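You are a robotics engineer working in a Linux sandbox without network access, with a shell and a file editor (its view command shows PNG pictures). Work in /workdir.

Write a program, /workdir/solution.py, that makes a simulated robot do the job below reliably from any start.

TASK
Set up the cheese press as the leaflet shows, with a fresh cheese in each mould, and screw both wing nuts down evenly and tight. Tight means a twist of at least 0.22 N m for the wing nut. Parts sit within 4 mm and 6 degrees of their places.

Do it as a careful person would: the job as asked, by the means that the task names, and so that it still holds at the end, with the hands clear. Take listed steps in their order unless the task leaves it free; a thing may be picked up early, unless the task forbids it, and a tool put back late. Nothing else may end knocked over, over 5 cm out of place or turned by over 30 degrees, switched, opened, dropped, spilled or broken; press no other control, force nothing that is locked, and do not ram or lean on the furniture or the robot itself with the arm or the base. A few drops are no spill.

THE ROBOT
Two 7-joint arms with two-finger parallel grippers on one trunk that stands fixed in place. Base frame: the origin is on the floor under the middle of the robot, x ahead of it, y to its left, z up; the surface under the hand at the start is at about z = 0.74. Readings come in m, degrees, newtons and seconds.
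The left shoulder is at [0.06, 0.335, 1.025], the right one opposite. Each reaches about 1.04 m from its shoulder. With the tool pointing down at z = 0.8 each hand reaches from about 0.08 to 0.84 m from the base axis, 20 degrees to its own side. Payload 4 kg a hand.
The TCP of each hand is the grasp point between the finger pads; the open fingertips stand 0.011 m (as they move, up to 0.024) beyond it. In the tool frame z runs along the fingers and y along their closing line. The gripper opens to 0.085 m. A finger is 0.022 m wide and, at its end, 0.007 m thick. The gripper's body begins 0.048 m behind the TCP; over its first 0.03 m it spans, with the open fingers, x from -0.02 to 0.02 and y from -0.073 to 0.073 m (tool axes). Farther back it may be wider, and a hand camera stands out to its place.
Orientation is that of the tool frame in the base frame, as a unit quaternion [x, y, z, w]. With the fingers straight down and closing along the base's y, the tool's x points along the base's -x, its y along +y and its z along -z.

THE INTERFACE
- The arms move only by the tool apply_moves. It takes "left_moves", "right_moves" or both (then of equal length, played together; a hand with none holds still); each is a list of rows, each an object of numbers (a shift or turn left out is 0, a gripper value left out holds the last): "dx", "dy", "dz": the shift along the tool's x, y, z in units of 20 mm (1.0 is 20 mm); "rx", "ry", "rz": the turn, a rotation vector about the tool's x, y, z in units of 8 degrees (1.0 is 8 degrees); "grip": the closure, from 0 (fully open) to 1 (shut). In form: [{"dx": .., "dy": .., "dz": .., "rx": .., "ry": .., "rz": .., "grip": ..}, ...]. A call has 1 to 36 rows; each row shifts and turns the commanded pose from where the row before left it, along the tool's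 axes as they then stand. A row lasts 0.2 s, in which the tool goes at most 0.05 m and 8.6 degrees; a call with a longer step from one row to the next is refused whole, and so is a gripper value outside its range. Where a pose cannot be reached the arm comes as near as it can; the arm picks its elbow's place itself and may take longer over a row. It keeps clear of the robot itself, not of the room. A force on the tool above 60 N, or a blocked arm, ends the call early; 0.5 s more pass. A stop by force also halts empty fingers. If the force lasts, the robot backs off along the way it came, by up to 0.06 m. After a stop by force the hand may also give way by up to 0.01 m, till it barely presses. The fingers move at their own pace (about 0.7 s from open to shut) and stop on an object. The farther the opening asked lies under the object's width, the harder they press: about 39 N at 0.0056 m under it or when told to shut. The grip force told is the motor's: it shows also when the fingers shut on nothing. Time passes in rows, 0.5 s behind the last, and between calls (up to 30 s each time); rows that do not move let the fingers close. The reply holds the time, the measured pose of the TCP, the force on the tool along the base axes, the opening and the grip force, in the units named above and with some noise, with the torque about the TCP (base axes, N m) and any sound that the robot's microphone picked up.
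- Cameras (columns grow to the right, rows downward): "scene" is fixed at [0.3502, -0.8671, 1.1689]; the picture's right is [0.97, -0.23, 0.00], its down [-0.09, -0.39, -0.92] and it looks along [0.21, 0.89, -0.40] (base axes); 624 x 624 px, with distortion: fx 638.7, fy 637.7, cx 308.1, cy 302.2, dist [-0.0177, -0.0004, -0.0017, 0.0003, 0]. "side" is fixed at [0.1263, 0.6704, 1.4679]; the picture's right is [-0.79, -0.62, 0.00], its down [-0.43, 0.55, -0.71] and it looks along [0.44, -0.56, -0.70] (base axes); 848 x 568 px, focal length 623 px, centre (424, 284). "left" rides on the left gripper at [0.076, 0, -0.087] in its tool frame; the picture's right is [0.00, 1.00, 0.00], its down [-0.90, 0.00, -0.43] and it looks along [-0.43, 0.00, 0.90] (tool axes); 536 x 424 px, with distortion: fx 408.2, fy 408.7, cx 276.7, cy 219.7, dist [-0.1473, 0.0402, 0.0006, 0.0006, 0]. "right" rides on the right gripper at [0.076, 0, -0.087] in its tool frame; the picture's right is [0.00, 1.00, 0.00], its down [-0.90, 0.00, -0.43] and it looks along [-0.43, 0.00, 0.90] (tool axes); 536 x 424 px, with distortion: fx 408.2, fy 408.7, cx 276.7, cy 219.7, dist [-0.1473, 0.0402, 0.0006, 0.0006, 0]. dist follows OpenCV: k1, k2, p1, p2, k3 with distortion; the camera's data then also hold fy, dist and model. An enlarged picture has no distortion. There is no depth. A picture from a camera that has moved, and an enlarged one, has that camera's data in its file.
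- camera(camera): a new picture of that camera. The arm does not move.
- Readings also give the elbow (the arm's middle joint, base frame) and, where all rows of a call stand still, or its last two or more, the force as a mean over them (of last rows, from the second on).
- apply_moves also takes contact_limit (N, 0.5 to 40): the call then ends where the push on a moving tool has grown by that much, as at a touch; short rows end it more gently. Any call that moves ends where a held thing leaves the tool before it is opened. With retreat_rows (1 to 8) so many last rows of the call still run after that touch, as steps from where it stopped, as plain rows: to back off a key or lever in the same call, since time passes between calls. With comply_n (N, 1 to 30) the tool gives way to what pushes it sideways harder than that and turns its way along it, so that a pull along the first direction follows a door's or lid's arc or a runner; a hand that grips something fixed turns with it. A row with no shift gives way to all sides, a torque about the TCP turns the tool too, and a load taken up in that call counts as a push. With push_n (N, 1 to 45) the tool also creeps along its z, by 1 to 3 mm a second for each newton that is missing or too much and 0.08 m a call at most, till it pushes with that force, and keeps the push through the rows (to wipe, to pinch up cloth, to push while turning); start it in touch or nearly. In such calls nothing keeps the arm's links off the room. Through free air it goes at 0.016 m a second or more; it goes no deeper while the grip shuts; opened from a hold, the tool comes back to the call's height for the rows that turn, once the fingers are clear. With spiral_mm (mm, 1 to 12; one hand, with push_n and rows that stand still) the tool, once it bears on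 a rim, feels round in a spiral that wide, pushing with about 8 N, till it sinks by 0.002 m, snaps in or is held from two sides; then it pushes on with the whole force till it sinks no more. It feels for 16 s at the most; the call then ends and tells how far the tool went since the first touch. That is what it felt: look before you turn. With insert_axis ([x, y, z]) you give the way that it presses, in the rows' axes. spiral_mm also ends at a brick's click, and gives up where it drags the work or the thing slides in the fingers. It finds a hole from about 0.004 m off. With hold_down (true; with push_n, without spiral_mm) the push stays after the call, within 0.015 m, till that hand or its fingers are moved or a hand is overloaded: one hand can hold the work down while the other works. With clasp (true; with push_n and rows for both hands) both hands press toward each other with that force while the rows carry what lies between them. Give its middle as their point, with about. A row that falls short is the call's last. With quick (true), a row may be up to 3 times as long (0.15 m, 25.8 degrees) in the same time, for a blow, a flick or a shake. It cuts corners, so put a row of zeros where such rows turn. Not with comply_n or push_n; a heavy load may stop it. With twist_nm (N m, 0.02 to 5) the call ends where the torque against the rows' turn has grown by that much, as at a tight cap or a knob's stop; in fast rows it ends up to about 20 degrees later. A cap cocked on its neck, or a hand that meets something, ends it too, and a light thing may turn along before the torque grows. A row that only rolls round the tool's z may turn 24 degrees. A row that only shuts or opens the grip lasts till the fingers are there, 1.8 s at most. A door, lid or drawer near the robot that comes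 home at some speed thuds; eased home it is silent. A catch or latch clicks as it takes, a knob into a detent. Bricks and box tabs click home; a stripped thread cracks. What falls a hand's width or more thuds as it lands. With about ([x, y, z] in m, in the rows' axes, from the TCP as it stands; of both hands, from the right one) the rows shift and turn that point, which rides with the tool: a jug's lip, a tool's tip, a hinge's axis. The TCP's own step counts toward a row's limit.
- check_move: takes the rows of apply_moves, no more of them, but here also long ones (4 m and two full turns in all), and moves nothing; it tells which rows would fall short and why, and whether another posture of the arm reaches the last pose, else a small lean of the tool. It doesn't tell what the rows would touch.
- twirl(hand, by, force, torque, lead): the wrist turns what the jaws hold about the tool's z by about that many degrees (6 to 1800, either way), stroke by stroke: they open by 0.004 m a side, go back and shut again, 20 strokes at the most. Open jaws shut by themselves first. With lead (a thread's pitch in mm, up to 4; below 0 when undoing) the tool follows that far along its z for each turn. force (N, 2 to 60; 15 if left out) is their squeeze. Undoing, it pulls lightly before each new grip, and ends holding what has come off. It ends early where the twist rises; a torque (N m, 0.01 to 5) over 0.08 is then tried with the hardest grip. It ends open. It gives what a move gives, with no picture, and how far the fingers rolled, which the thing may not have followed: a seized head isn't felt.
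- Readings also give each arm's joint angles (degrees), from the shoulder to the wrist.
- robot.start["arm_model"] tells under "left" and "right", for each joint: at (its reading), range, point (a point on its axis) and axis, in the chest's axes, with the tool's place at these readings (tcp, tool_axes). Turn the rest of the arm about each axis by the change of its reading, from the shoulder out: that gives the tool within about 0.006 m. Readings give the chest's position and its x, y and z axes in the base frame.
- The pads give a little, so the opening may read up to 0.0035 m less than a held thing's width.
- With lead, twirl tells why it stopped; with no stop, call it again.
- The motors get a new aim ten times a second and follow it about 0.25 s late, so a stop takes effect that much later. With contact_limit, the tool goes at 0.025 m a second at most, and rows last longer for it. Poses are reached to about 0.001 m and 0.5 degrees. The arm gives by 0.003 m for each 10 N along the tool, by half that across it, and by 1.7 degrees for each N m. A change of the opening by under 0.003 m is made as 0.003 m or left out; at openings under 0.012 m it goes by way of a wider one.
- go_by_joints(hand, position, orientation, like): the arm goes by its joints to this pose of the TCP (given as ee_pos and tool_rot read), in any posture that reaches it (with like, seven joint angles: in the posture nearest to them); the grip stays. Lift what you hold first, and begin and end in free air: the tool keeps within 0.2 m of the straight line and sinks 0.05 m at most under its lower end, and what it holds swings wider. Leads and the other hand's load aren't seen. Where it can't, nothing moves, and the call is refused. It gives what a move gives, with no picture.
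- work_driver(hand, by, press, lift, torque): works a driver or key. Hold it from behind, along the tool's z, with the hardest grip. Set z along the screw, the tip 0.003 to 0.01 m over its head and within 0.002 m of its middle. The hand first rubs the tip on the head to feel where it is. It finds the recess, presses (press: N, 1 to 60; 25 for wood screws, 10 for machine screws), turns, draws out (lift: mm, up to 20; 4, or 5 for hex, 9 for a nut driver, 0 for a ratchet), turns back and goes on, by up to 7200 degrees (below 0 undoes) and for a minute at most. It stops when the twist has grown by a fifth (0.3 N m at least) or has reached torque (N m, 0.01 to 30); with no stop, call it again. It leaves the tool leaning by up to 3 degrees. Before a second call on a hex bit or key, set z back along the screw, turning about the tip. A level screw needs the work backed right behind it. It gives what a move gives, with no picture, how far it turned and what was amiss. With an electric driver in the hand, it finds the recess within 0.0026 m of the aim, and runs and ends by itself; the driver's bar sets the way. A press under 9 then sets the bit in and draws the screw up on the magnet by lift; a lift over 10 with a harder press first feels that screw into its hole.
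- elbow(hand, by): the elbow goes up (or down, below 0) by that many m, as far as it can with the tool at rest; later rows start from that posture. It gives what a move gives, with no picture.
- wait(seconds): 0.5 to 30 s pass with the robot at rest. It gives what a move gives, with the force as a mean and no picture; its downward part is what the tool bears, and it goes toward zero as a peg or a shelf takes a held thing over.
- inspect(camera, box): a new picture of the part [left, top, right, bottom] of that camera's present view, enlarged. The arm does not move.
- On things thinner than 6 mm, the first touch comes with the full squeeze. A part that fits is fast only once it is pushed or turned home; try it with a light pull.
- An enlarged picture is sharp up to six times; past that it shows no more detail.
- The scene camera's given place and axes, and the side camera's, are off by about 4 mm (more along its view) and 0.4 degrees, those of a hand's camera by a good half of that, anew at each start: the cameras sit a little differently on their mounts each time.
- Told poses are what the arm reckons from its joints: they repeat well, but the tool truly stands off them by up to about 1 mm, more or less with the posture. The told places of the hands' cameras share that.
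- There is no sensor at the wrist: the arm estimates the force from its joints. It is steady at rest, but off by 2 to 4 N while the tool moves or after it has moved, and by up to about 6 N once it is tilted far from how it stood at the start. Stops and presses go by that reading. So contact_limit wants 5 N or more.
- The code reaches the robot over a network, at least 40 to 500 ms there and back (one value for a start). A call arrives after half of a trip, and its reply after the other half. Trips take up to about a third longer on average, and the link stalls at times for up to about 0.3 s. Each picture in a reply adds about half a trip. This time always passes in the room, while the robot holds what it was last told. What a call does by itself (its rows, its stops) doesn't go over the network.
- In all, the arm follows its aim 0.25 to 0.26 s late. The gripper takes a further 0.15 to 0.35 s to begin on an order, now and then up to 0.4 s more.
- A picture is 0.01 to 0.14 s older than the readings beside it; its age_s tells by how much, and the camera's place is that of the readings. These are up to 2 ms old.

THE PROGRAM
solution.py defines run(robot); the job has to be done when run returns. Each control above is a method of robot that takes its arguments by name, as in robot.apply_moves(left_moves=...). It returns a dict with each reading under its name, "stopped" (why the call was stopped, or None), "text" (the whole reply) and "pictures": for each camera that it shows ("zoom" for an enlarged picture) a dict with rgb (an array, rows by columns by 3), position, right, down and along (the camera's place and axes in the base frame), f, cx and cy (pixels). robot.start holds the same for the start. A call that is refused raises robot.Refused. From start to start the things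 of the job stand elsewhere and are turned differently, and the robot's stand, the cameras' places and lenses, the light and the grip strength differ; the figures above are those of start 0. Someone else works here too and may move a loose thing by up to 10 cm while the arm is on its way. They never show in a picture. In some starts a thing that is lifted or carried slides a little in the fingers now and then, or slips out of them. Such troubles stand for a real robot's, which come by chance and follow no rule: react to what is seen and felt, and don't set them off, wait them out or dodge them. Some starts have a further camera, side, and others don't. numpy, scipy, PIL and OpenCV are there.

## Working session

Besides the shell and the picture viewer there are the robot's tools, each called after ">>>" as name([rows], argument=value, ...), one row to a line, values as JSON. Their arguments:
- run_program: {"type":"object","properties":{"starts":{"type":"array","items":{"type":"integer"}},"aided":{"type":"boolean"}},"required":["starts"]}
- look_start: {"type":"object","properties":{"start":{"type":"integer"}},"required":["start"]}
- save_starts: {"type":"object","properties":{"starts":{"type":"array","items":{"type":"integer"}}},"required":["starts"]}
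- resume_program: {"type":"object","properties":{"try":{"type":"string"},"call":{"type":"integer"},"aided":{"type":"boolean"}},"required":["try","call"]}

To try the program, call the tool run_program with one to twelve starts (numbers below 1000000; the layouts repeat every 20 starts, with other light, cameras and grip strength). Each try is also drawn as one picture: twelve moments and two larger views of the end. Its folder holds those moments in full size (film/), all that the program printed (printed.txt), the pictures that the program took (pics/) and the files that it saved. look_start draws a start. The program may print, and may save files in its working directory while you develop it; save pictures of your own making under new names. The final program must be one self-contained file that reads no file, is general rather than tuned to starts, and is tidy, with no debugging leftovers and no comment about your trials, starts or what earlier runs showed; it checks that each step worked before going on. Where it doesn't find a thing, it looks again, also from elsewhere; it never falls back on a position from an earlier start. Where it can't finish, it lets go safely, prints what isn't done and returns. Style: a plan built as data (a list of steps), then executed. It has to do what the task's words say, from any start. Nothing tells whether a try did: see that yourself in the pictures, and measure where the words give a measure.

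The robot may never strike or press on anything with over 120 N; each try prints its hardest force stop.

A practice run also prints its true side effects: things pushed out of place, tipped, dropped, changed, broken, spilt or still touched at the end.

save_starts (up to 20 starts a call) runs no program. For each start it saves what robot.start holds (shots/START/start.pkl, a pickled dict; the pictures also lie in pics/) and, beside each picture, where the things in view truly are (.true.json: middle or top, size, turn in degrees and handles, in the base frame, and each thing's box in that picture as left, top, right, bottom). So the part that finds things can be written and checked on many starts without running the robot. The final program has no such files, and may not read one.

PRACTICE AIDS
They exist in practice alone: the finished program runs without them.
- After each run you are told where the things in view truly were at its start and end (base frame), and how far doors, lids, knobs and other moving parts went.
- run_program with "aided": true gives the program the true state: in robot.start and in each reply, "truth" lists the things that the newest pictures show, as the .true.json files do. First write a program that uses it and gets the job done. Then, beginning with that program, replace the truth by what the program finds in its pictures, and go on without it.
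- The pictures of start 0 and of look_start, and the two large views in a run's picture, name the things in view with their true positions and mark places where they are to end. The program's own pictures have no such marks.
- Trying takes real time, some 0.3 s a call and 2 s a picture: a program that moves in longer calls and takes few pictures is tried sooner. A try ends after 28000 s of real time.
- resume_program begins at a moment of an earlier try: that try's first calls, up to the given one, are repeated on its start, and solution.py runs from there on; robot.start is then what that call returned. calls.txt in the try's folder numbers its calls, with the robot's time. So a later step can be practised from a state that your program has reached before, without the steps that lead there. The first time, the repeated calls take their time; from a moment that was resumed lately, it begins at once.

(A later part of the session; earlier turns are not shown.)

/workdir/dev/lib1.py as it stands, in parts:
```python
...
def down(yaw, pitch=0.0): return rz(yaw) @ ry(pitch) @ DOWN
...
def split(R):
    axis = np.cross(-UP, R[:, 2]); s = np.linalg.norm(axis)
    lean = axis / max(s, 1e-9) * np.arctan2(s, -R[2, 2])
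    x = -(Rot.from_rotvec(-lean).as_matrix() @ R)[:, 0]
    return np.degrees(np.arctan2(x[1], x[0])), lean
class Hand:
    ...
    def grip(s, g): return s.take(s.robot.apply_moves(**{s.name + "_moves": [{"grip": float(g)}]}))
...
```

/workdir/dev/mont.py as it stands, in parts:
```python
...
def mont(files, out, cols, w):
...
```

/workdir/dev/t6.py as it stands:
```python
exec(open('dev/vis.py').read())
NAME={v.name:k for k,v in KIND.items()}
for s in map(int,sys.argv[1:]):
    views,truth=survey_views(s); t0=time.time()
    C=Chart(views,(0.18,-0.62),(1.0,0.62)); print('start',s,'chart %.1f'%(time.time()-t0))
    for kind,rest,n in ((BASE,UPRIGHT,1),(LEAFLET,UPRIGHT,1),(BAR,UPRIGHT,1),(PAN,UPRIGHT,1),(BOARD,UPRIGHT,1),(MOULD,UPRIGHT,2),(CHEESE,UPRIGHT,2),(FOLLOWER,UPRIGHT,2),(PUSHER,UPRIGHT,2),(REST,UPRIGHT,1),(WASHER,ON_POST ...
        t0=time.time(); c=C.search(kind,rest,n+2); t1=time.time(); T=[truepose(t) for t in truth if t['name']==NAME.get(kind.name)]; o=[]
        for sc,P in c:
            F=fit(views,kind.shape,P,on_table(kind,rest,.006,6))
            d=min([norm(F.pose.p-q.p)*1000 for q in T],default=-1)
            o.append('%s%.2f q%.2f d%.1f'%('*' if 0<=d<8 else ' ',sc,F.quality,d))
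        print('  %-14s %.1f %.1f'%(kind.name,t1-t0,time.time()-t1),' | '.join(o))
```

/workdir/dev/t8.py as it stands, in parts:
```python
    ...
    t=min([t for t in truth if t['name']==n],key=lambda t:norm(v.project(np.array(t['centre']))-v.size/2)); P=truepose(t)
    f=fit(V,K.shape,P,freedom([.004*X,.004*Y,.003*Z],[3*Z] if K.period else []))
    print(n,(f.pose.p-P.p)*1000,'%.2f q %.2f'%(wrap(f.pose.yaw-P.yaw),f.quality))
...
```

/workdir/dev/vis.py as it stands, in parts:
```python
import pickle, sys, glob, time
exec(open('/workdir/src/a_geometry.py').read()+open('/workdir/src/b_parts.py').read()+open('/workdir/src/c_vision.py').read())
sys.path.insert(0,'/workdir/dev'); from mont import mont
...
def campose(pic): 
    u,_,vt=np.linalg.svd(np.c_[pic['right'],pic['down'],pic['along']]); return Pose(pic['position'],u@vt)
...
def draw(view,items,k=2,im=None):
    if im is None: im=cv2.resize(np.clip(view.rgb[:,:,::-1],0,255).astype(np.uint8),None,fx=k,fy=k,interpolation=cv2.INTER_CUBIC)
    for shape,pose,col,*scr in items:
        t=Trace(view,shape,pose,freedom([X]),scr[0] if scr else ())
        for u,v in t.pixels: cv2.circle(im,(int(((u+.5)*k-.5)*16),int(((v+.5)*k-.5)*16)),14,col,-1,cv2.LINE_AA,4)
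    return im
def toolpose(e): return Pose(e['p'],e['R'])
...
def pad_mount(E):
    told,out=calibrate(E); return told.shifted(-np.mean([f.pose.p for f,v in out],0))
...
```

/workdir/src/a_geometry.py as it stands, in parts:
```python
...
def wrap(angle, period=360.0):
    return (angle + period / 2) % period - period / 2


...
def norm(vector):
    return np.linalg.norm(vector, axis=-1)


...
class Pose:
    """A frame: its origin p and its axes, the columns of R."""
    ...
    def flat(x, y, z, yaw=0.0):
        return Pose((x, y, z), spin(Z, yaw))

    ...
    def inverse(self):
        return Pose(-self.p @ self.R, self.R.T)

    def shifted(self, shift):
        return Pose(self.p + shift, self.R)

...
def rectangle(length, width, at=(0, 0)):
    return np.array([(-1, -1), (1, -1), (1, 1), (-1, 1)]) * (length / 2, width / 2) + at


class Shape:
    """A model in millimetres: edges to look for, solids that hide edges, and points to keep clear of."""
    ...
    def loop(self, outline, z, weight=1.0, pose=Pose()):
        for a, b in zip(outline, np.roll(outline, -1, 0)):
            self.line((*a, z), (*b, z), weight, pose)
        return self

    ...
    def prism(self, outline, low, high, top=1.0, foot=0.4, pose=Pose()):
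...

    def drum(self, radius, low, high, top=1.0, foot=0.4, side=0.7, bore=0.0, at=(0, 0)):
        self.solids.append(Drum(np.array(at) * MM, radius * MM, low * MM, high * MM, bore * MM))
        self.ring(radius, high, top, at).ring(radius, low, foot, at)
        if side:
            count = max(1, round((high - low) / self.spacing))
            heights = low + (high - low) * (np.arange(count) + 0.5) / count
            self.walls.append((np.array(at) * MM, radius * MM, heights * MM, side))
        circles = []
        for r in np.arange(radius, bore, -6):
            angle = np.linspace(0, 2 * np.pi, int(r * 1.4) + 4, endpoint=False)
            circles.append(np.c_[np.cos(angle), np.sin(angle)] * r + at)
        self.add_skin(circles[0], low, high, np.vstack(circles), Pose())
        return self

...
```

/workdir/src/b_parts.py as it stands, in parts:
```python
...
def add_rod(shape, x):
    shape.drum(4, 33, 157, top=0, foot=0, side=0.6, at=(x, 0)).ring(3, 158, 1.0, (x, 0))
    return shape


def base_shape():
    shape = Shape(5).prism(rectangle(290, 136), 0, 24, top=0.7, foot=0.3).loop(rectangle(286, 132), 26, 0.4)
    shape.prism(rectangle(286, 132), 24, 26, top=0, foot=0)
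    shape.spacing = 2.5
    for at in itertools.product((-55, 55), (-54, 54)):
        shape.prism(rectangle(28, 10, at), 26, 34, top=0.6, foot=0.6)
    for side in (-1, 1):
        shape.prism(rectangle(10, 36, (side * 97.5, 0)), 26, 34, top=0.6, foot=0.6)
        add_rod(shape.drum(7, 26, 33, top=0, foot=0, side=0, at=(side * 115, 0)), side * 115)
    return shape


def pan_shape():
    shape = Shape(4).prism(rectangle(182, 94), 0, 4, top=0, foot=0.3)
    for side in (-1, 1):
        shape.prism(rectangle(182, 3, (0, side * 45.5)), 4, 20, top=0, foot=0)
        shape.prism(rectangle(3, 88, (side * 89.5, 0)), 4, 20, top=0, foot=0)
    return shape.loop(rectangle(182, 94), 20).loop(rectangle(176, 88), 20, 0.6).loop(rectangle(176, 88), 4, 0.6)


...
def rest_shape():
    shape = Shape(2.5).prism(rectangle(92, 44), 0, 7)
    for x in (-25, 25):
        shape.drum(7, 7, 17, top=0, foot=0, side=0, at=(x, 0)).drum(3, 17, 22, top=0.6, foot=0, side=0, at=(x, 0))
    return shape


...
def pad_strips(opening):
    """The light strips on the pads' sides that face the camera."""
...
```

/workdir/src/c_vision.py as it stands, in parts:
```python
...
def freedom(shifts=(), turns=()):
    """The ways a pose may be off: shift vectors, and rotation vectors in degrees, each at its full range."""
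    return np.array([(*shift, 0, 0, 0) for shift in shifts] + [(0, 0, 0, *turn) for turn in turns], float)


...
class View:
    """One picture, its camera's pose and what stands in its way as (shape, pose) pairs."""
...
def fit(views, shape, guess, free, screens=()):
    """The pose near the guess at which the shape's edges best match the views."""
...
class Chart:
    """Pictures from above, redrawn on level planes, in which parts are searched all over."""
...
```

View /tmp/a.png

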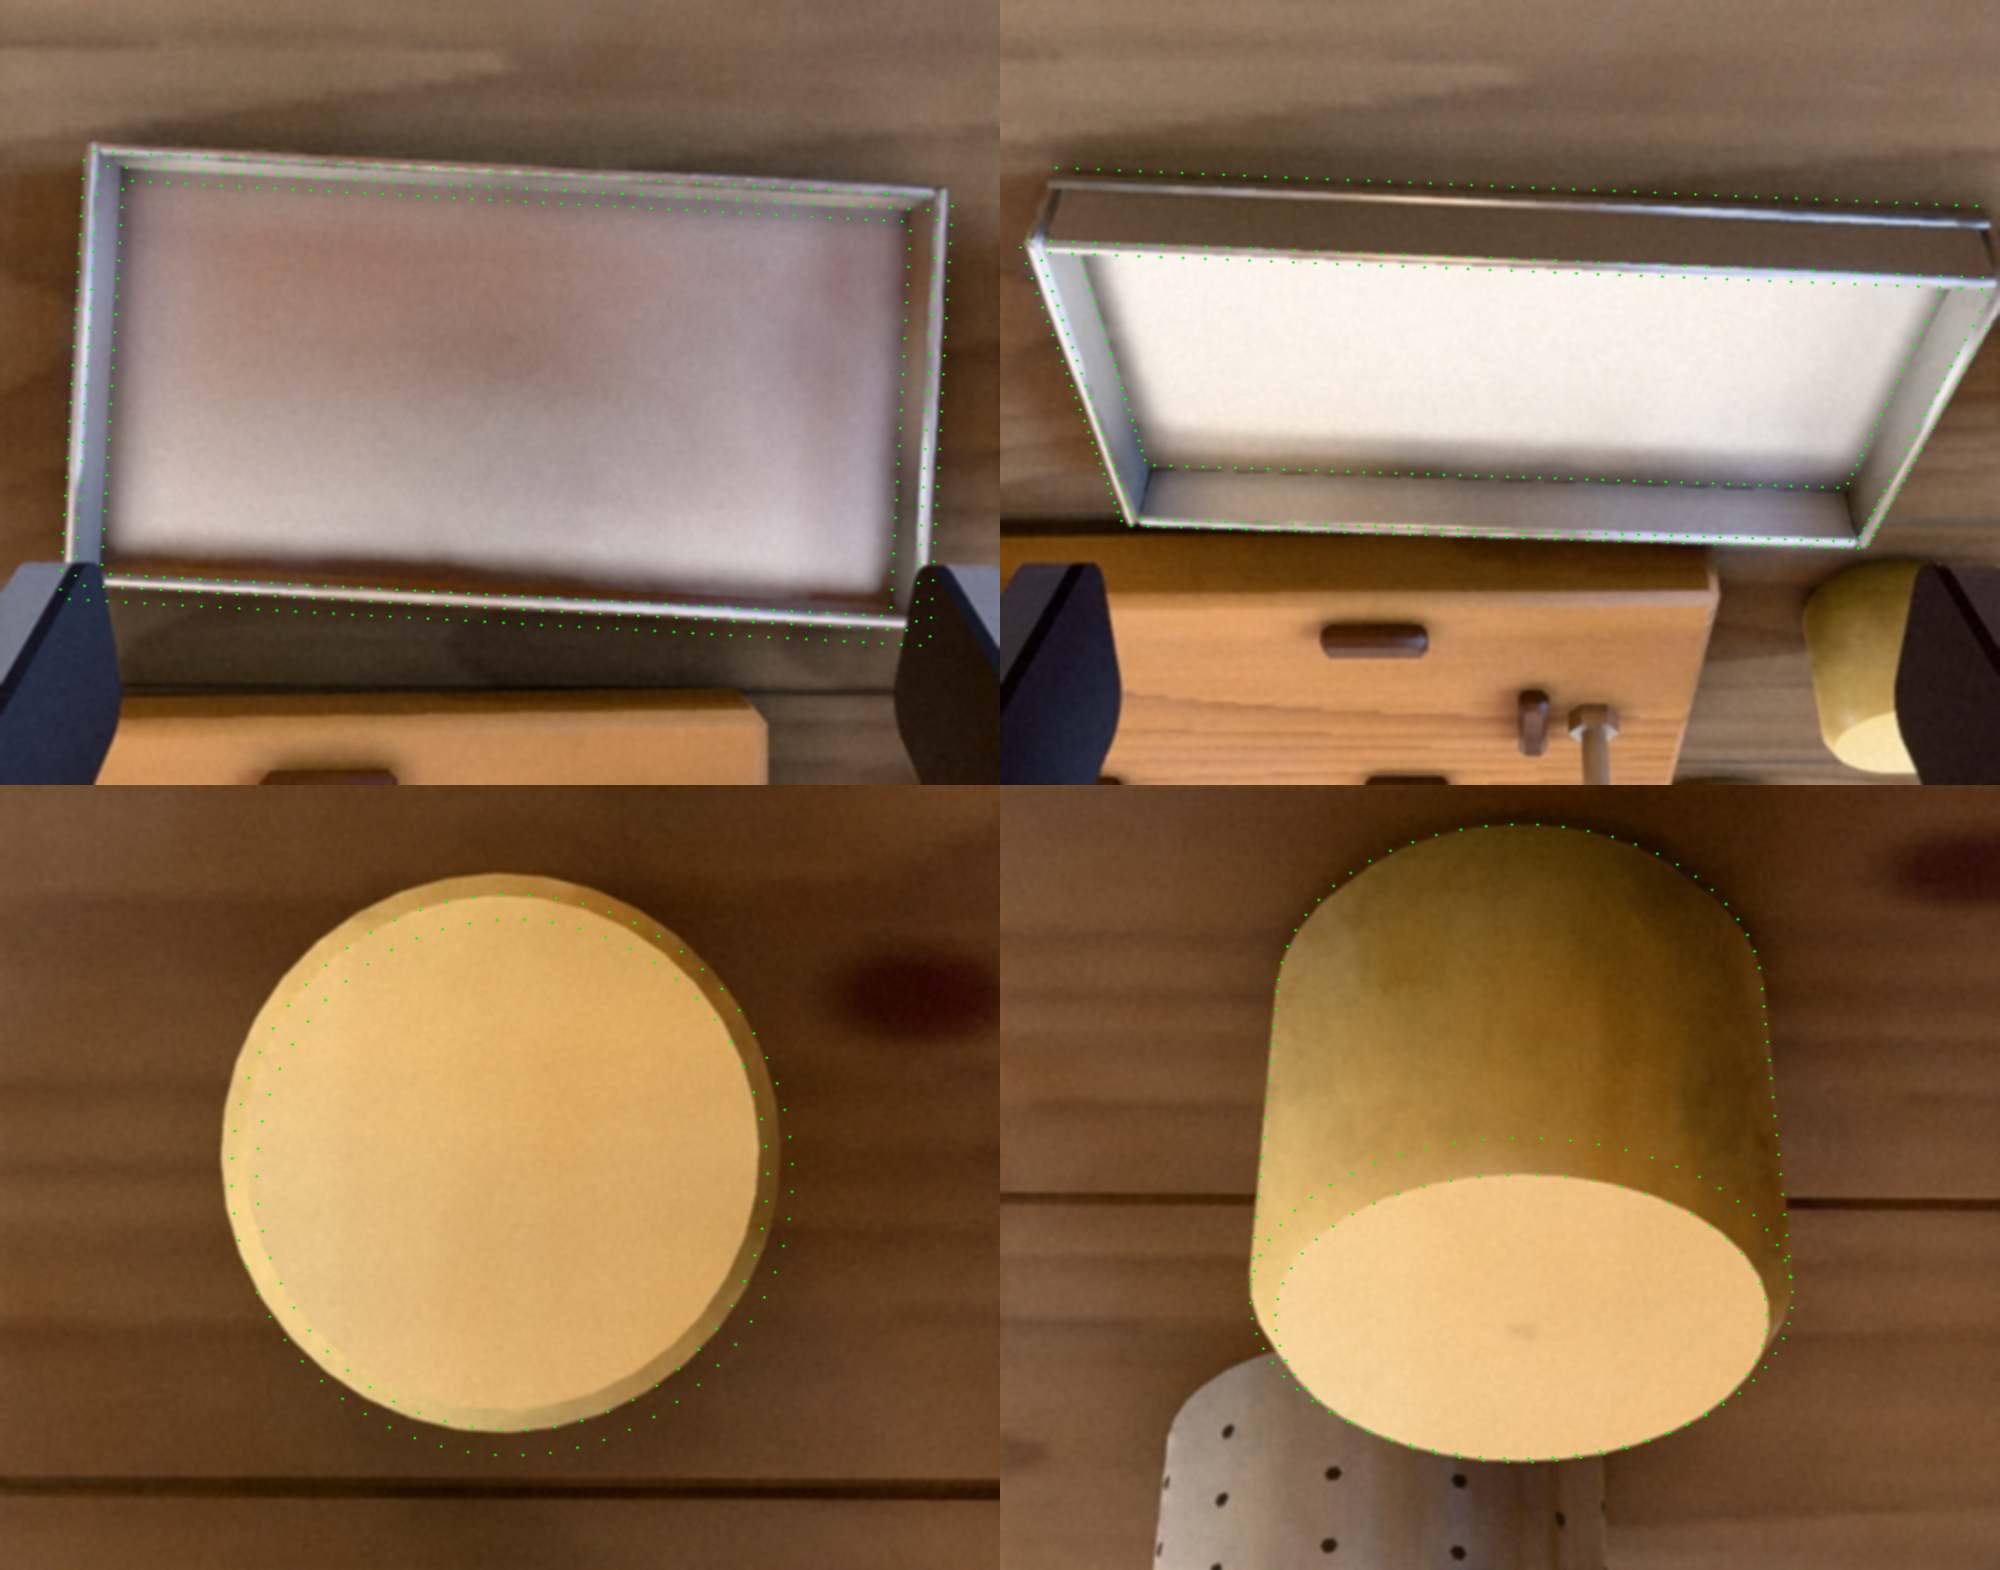

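```bash
cd /workdir && cat dev/e2.py | head -40; cat > /tmp/t.py <<'E'
exec(open('dev/vis.py').read())
log=pickle.load(open('runs/004_start0/log.pkl','rb')); L,truth=pickle.load(open('runs/010_start0/log.pkl','rb'))
for h in('left','right'):
    E=[e for e in L if e['hand']==h and e['tag']=='fingers'][1:]; told=toolpose(E[0]).inverse()@campose(E[0]['pic']); print(h,told.p*1000,pad_mount(E).p*1000)
    for tag,pic in log[-4:-1]:
        w=float(tag.split()[1]); v=View(pic,told); f=fit([v],pad_strips(w),Pose(),freedom([.008*X,.008*Y,.008*Z])); print('   ',w,(told.p-f.pose.p)*1000,f.quality)
E
python3 /tmp/t.py
```

```text
def run(robot):
    L, H = Hand(robot, "left"), Hand(robot, "right")
    s = robot.start
    T = lambda n, i=0: np.array(things(s, n)[i]["centre"])
    log=[]
    def shot(h, tag, target, dist, R, k):
        h.go(np.r_[h.p[:2], max(h.p[2], 1.0)]) if h.p[2] < 0.99 else None
        p = np.asarray(target) - R @ (CAM + CAMZ * dist)
        h.go(np.r_[p[:2], max(p[2], 1.0)], R); h.go(p, R)
        r = h.zoom(k); print(tag, h.err, h.p); log.append((tag, r["pictures"]["zoom"]))
    b = T("cheese press base")
    shot(H, "nut", T("wing nut", 1), 0.2, down(0, 25.5), 6)
    shot(H, "nut obl", T("wing nut", 1), 0.2, down(0, -20), 6)
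    shot(H, "nut obl2", T("wing nut", 1), 0.2, down(-90, -25), 6)
    shot(H, "pusher", T("pusher block", 1), 0.2, down(0, 25.5), 5)
    shot(H, "pusher", T("pusher block", 1), 0.2, down(0, -15), 5)
    shot(H, "washer", (T("washer", 0)+T("washer", 1))/2, 0.2, down(0, 25.5), 2.5)
    shot(H, "washer", (T("washer", 0)+T("washer", 1))/2, 0.2, down(0, -35), 2.5)
    shot(H, "board", T("draining board"), 0.25, down(0, 25.5), 1.6)
    shot(H, "board", T("draining board"), 0.25, down(0, -25), 1.6)
    shot(H, "base", b*[1,1,0]+[0,0,0.76], 0.37, down(0, 25.5), 1.45)
    shot(H, "base", b, 0.35, down(0, -25), 1.35)
    shot(H, "rodtop", b*[1,1,0]+[0,-0.115,0.885], 0.2, down(0, -35), 5)
    shot(H, "bar", T("crossbar"), 0.37, down(0, 0), 1.55)
    H.go([0.45,-0.35,1.05], down(0))
    shot(L, "pan", T("whey pan"), 0.25, down(0, 25.5), 1.6)
    shot(L, "pan", T("whey pan"), 0.25, down(0, -25), 1.6)
    shot(L, "mould", T("cheese mould"), 0.22, down(0, 25.5), 3)
    shot(L, "mould", T("cheese mould"), 0.22, down(0, -25), 3)
    shot(L, "cheese", T("fresh cheese"), 0.22, down(0, 25.5), 3)
    shot(L, "cheese", T("fresh cheese"), 0.22, down(0, -25), 3)
    shot(L, "follower", T("follower",1), 0.22, down(0, 25.5), 3.5)
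    shot(L, "follower", T("follower",1), 0.22, down(0, -25), 3.5)
    L.go(np.r_[L.p[:2],1.0], down(0))
    for g in (0, 0.3, 0.6, 0.8, 1.0):
        L.grip(g); log.append(("fingers %s"%L.w, L.pic()["pictures"]["left"]))
    pickle.dump(log, open("log.pkl","wb"))
left [ 76.15  -0.01 -87.83] [ 76.66  -0.82 -90.4 ]
    0.0592 [ 76.83  -0.79 -90.33] 0.7733533616119647
    0.0345 [ 77.01  -0.81 -90.72] 0.7925699785542449
    0.0171 [ 75.85  -0.82 -88.86] 0.828331131395963
right [ 74.53   0.69 -86.57] [ 77.04   0.16 -89.21]
    0.0592 [ 76.76  -0.84 -90.34] 0.777127845537241
    0.0345 [ 76.93  -0.87 -90.76] 0.7939428907429922
    0.0171 [ 75.78  -0.88 -88.96] 0.8334030977713948
```

```bash
cd /workdir && python3 - <<'E'
s=open('dev/t8.py').read()
a=s.index("    f=fit(V,"); b=s.index("mont(")
s=s[:a]+"""    for v in V[:2]:
        f=fit([v],K.shape,P,freedom([.004*X,.004*Y,.002*Z],[3*Z] if K.period else []))
        print(n,(f.pose.p-P.p)*1000,'%.2f q %.2f'%(wrap(f.pose.yaw-P.yaw),f.quality))
        it=[(K.shape,f.pose,(0,255,0))]
        if n=='washer': it.append((REST.shape,Pose.flat(.61,-.246,.74,-87.7).shifted(f.pose.p-P.p),(255,255,0)))
        ims+=[draw(v,it)]
"""+s[b:]
open('dev/t8.py','w').write(s)
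E
python3 dev/t8.py base washer
```

```text
cheese press base [-0.52 -0.84 -0.93] 0.15 q 0.48
cheese press base [-1.49 -0.98 -1.15] 0.11 q 0.52
washer [-0.43 -0.67  0.74] 0.00 q 0.94
washer [-2.41 -0.81 -0.48] 0.00 q 0.90
```

View /tmp/a.png

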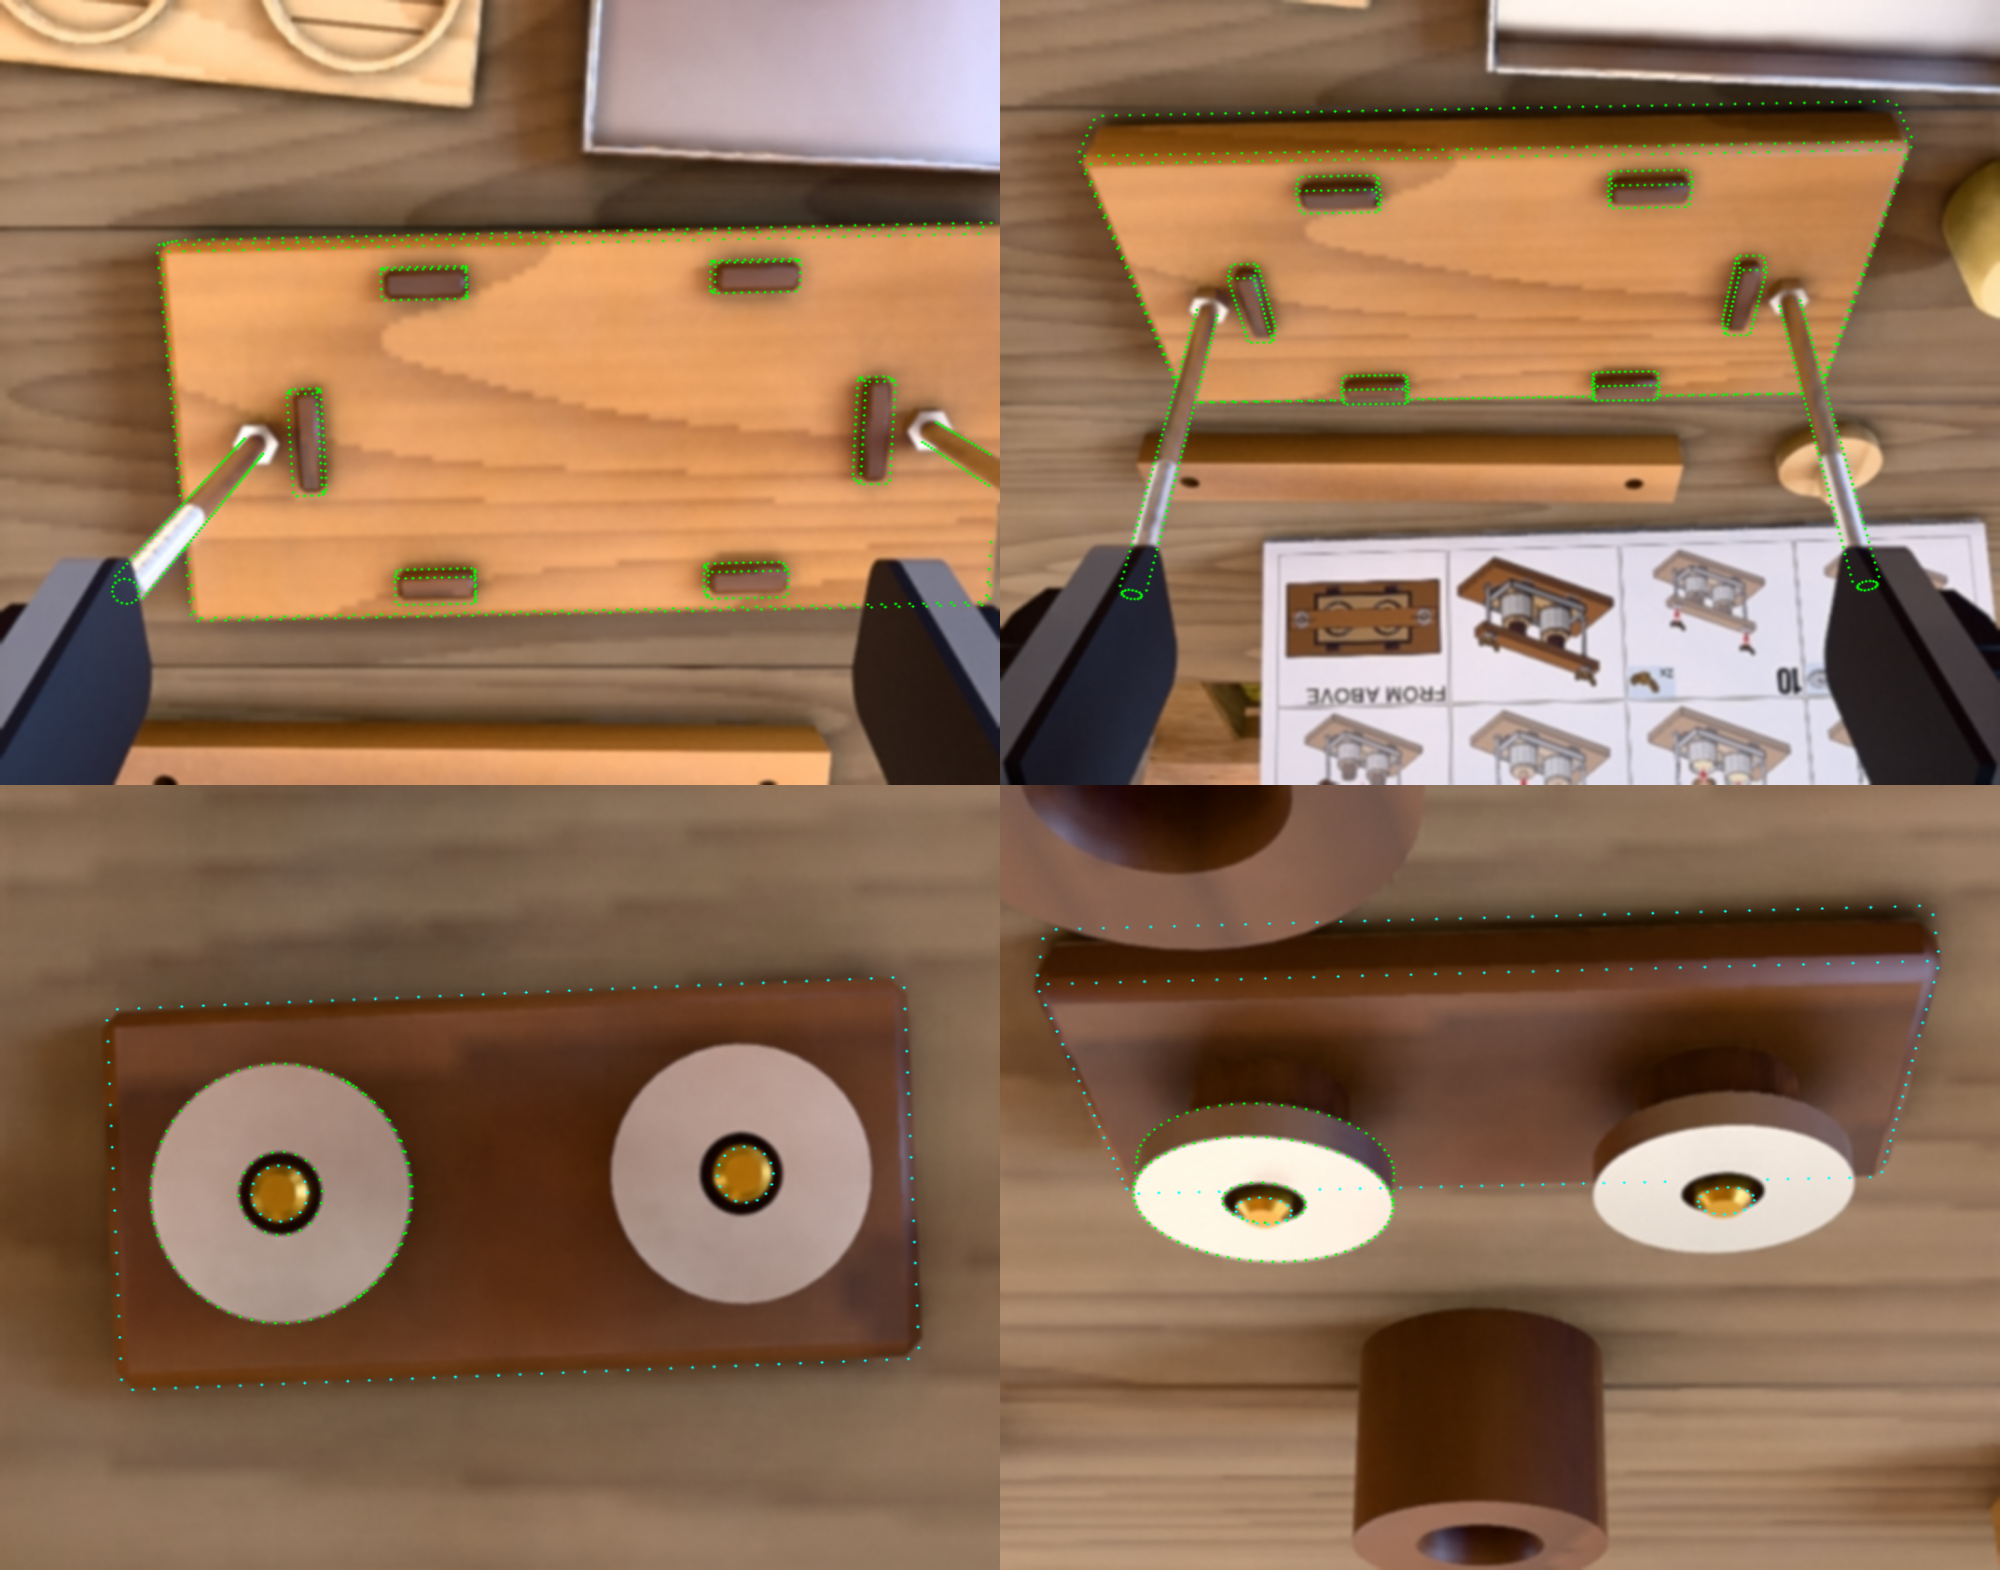

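```bash
cd /workdir
python3 - <<'E'
s=open('src/a_geometry.py').read()
s=s.replace('''    def drum(self, radius''','''    def block(self, length, width, low, high, weight=1.0, at=(0, 0)):
        """A wooden block with its edges chamfered by 2 mm."""
        self.prism(rectangle(length, width, at), low + 2, high - 2, top=weight, foot=weight / 2)
        return self.prism(rectangle(length - 4, width - 4, at), high - 2, high, top=weight / 2, foot=0)

    def drum(self, radius''')
open('src/a_geometry.py','w').write(s)
s=open('src/b_parts.py').read()
a=s.index("    shape = Shape(5).prism(rectangle(290"); b=s.index("        add_rod(shape.drum(7, 26")
s=s[:a]+'''    shape = Shape(5).block(290, 136, 0, 26)
    shape.spacing = 2.5
    for at in itertools.product((-55, 55), (-54, 54)):
        shape.block(28, 10, 24, 34, 0.7, at)
    for side in (-1, 1):
        shape.block(10, 36, 24, 34, 0.7, (side * 97.5, 0))
'''+s[b:]
s=s.replace('''    shape = Shape(2.5).prism(rectangle(92, 44), 0, 7)
    for x in (-25, 25):
        shape.drum(7, 7, 17, top=0, foot=0, side=0, at=(x, 0)).drum(3, 17, 22, top=0.6, foot=0, side=0, at=(x, 0))''','''    shape = Shape(2.5).block(92, 44, 0, 8)
    for x in (-25, 25):
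        shape.drum(8.5, 8, 17, top=0, foot=0, side=0, at=(x, 0)).drum(3, 17, 22, top=0.6, foot=0, side=0, at=(x, 0))''')
s=s.replace('''    return shape.loop(rectangle(182, 94), 20).loop(rectangle(176, 88), 20, 0.6).loop(rectangle(176, 88), 4, 0.6)''','''    return shape.loop(rectangle(182, 94), 19).loop(rectangle(178, 90), 19, 0.6).loop(rectangle(178, 90), 3, 0.6)''')
s=s.replace('''        shape.prism(rectangle(182, 3, (0, side * 45.5)), 4, 20, top=0, foot=0)
        shape.prism(rectangle(3, 88, (side * 89.5, 0)), 4, 20, top=0, foot=0)''','''        shape.prism(rectangle(182, 2, (0, side * 46)), 3, 19, top=0, foot=0)
        shape.prism(rectangle(2, 90, (side * 90, 0)), 3, 19, top=0, foot=0)''').replace("prism(rectangle(182, 94), 0, 4, top=0, foot=0.3)","prism(rectangle(182, 94), 1, 3, top=0, foot=0.3)")
open('src/b_parts.py','w').write(s)
E
python3 dev/t8.py pan board follower
```

```text
whey pan [-1.81 -0.75 -2.71] 0.18 q 0.65
whey pan [ 1.3   0.46 -0.01] -0.05 q 0.67
draining board [-1.29 -0.27 -0.96] 0.24 q 0.82
draining board [-1.12 -1.03 -1.94] 0.21 q 0.61
follower [-1.56 -0.42  0.1 ] 0.00 q 0.93
follower [-0.52 -0.06 -0.62] 0.00 q 0.85
```

View /tmp/a.png

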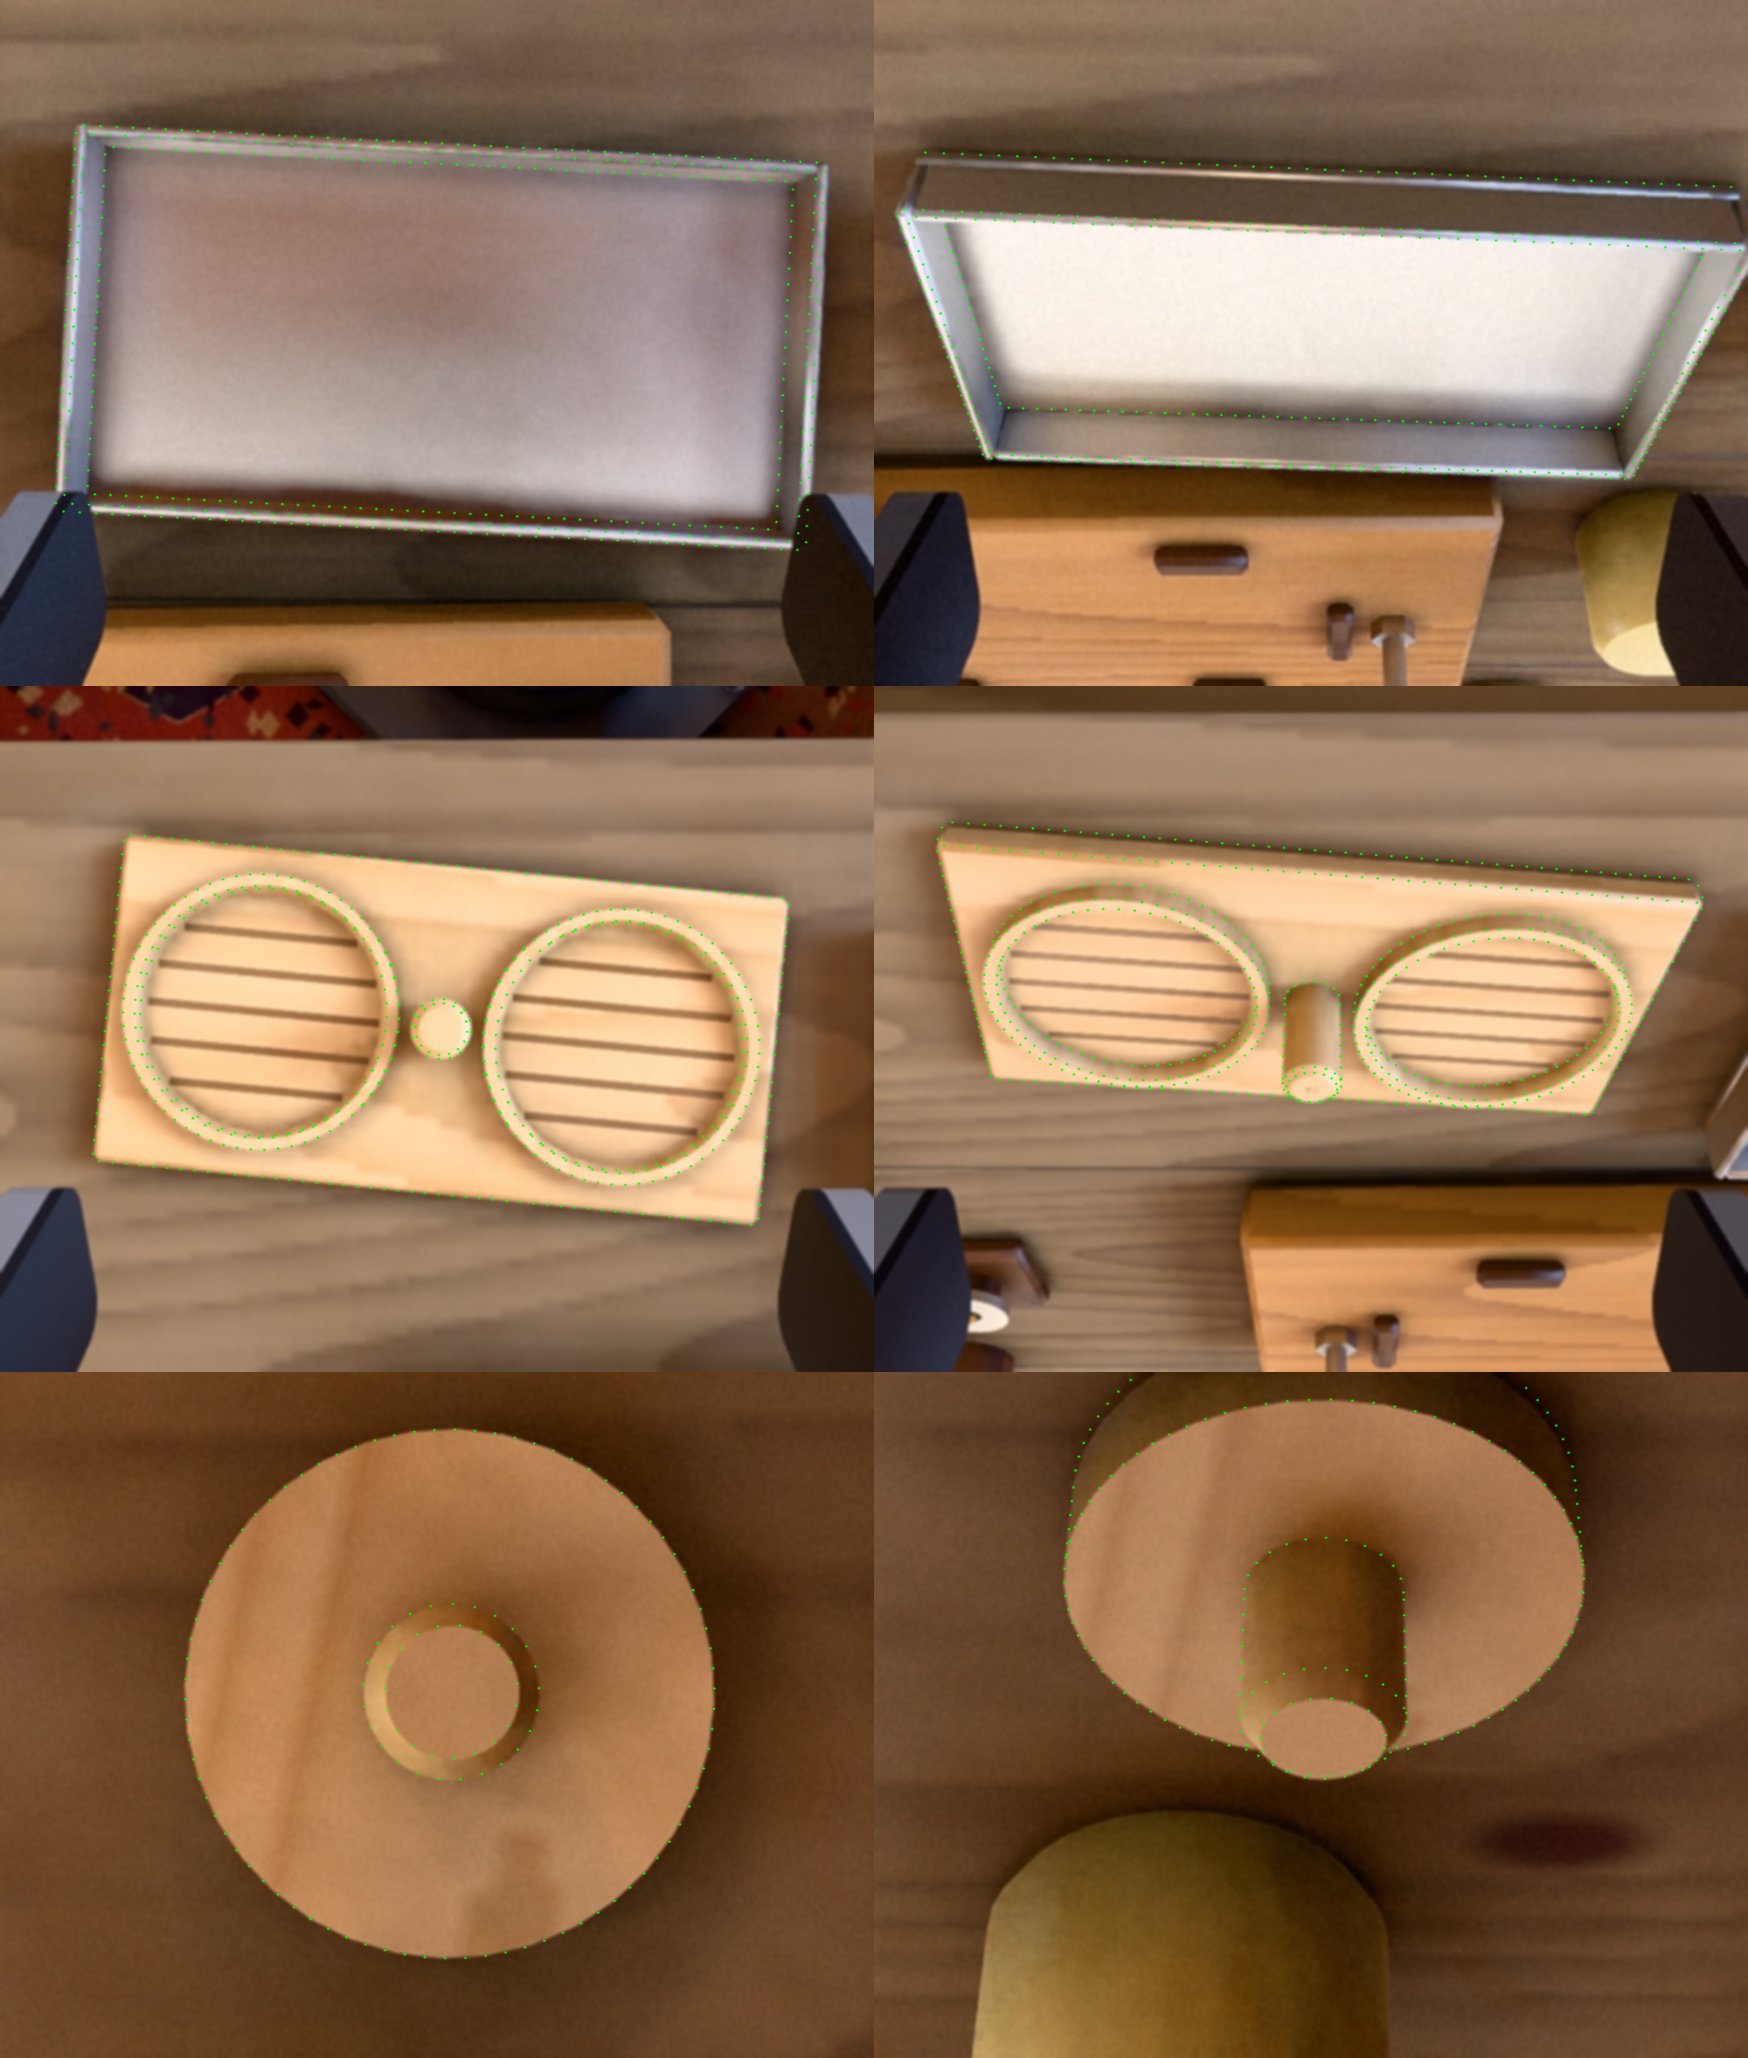

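```bash
cd /workdir && cat > /tmp/t.py <<'E'
import pickle,json,glob,numpy as np
SH={'L':np.array([.06,.335]),'R':np.array([.06,-.335])}
for s in range(20):
    T={}
    for f in glob.glob(f'shots/{s}/**/*.true.json',recursive=True):
        d=json.load(open(f)); d=d if isinstance(d,list) else d.get('things',d)
        for t in d: T[(t['name'],tuple(t['centre']))]=t
    o=[]
    for (n,c),t in sorted(T.items()):
        c=np.array(c[:2]); dl,dr=[np.linalg.norm(c-SH[k]) for k in 'LR']
        if n=='cheese press base':
            u=np.array([np.cos(np.radians(t['yaw'])),np.sin(np.radians(t['yaw']))]); u*=np.sign(u[1])
            o.insert(0,'base(%.2f,%.2f) rodL %.2f/%.2f rodR %.2f/%.2f mid %.2f/%.2f|'%(*c,*[np.linalg.norm(c+k*.115*u-SH[h]) for k in(1,-1,0) for h in 'LR']))
        elif n=='crossbar': o.append('bar(%.2f,%.2f,%d) %.2f'%(*c,t['yaw'],min(dl,dr)))
        elif min(dl,dr)>.69 or min(dl,dr)<.3: o.append('%s(%.2f,%.2f) %.2f'%(n.split()[-1],*c,min(dl,dr)))
    print(s,len(T),*o)
E
python3 /tmp/t.py
```

```text
0 16 base(0.61,0.03) rodL 0.58/0.73 rodR 0.69/0.60 mid 0.63/0.66| bar(0.75,-0.02,90) 0.76 follower(0.75,0.20) 0.70
1 16 base(0.53,0.07) rodL 0.49/0.70 rodR 0.61/0.55 mid 0.54/0.62| bar(0.74,-0.20,78) 0.69
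2 16 base(0.47,-0.04) rodL 0.50/0.59 rodR 0.63/0.44 mid 0.56/0.51| mould(0.28,0.36) 0.22 mould(0.31,0.26) 0.26 bar(0.61,-0.09,-95) 0.60 board(0.31,-0.17) 0.30 nut(0.28,-0.34) 0.22
3 16 base(0.65,0.06) rodL 0.63/0.79 rodR 0.68/0.62 mid 0.65/0.70| bar(0.53,-0.38,-9) 0.47 nut(0.75,-0.19) 0.71 nut(0.82,-0.13) 0.78
4 16 base(0.55,0.15) rodL 0.50/0.78 rodR 0.58/0.61 mid 0.53/0.69| mould(0.34,0.42) 0.29 bar(0.62,-0.23,-104) 0.58
5 16 base(0.56,-0.03) rodL 0.56/0.66 rodR 0.69/0.53 mid 0.62/0.58| mould(0.35,0.29) 0.29 bar(0.65,-0.36,56) 0.59 nut(0.32,-0.29) 0.26
6 16 base(0.55,0.10) rodL 0.49/0.73 rodR 0.61/0.60 mid 0.54/0.66| bar(0.61,-0.22,91) 0.56 block(0.33,-0.31) 0.27
7 16 base(0.69,0.08) rodL 0.64/0.82 rodR 0.74/0.71 mid 0.68/0.76| bar(0.80,-0.25,-69) 0.75
8 16 base(0.57,-0.05) rodL 0.57/0.65 rodR 0.71/0.53 mid 0.63/0.58| bar(0.69,-0.14,81) 0.66
9 16 base(0.51,-0.04) rodL 0.51/0.60 rodR 0.67/0.50 mid 0.59/0.54| bar(0.65,-0.40,92) 0.59 cheese(0.29,0.33) 0.23 block(0.33,-0.28) 0.27 nut(0.27,-0.35) 0.21
10 16 base(0.46,0.02) rodL 0.45/0.62 rodR 0.59/0.46 mid 0.51/0.53| mould(0.29,0.25) 0.25 bar(0.60,-0.16,-99) 0.57 cheese(0.32,0.44) 0.28 block(0.28,-0.33) 0.22
11 16 base(0.51,0.06) rodL 0.47/0.68 rodR 0.59/0.53 mid 0.52/0.60| bar(0.76,-0.14,2) 0.73
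12 16 base(0.62,-0.03) rodL 0.61/0.70 rodR 0.74/0.59 mid 0.67/0.64| bar(0.86,-0.29,178) 0.80 follower(0.76,-0.06) 0.75 cheese(0.76,0.36) 0.70
13 16 base(0.61,0.05) rodL 0.58/0.75 rodR 0.68/0.62 mid 0.62/0.67| bar(0.75,-0.04,-91) 0.75 cheese(0.76,0.19) 0.72
14 16 base(0.61,-0.04) rodL 0.60/0.69 rodR 0.74/0.58 mid 0.66/0.63| bar(0.74,-0.14,96) 0.71 nut(0.82,-0.19) 0.77
15 16 base(0.57,0.02) rodL 0.55/0.69 rodR 0.67/0.56 mid 0.60/0.62| bar(0.75,-0.31,-91) 0.69
16 16 base(0.52,0.00) rodL 0.52/0.65 rodR 0.63/0.50 mid 0.57/0.57| mould(0.32,0.29) 0.26 bar(0.66,-0.30,88) 0.60
17 16 base(0.47,-0.01) rodL 0.47/0.60 rodR 0.62/0.46 mid 0.54/0.52| bar(0.58,-0.35,-77) 0.52 board(0.30,-0.16) 0.29 follower(0.24,0.31) 0.18 cheese(0.34,0.26) 0.29 block(0.28,-0.46) 0.25 nut(0.32,-0.35) 0.26
18 16 base(0.70,0.06) rodL 0.62/0.78 rodR 0.78/0.73 mid 0.69/0.75| bar(0.76,-0.40,82) 0.70 washer(0.75,-0.16) 0.72 nut(0.85,-0.23) 0.80
19 16 base(0.51,0.06) rodL 0.48/0.68 rodR 0.59/0.53 mid 0.53/0.60| mould(0.33,0.34) 0.27 bar(0.68,-0.21,-81) 0.64
```

```bash
cd /workdir && cat > dev/e17.py <<'E'
def run(robot):
    H = Hand(robot, "right"); np.set_printoptions(precision=2)
    def go(tag, p, R=None, **kw):
        H.go(p, R, free=False, **kw); print(tag, H.err, "F", H.F, "%.1f" % H.r["clock"])
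    for p, y in (([0.45, -0.3, 1.0], -90), ([0.62, -0.15, 1.02], -140)):
        p = np.array(p); go("far", p, down(y))
        for i in range(2): go("still", p)
        for i in range(4): go("1mm x", H.cp + [0.001, 0, 0])
        for i in range(3): go("-.4mm y", H.cp + [0, -0.0004, 0])
        for i in range(3): go("down5", H.cp - [0, 0, 0.005], step=0.003, contact_limit=6)
        for i in range(2): go("down15", H.cp - [0, 0, 0.015], step=0.004, contact_limit=6)
        H.grip(0.5); print("grip", (H.p - H.cp) * 1000); H.grip(0); print("grip", (H.p - H.cp) * 1000)
        go("up", H.cp + [0, 0, 0.03])
    print(robot.check_move(right_moves=[{"dx": 20.0}, {"dx": -40.0}, {"rz": 30.0}])["text"])
    print({k: v for k, v in robot.check_move(right_moves=[{"dx": 1.0}]).items()})
E
cat dev/lib1.py dev/e17.py > solution.py
```

```text
(no output)
```

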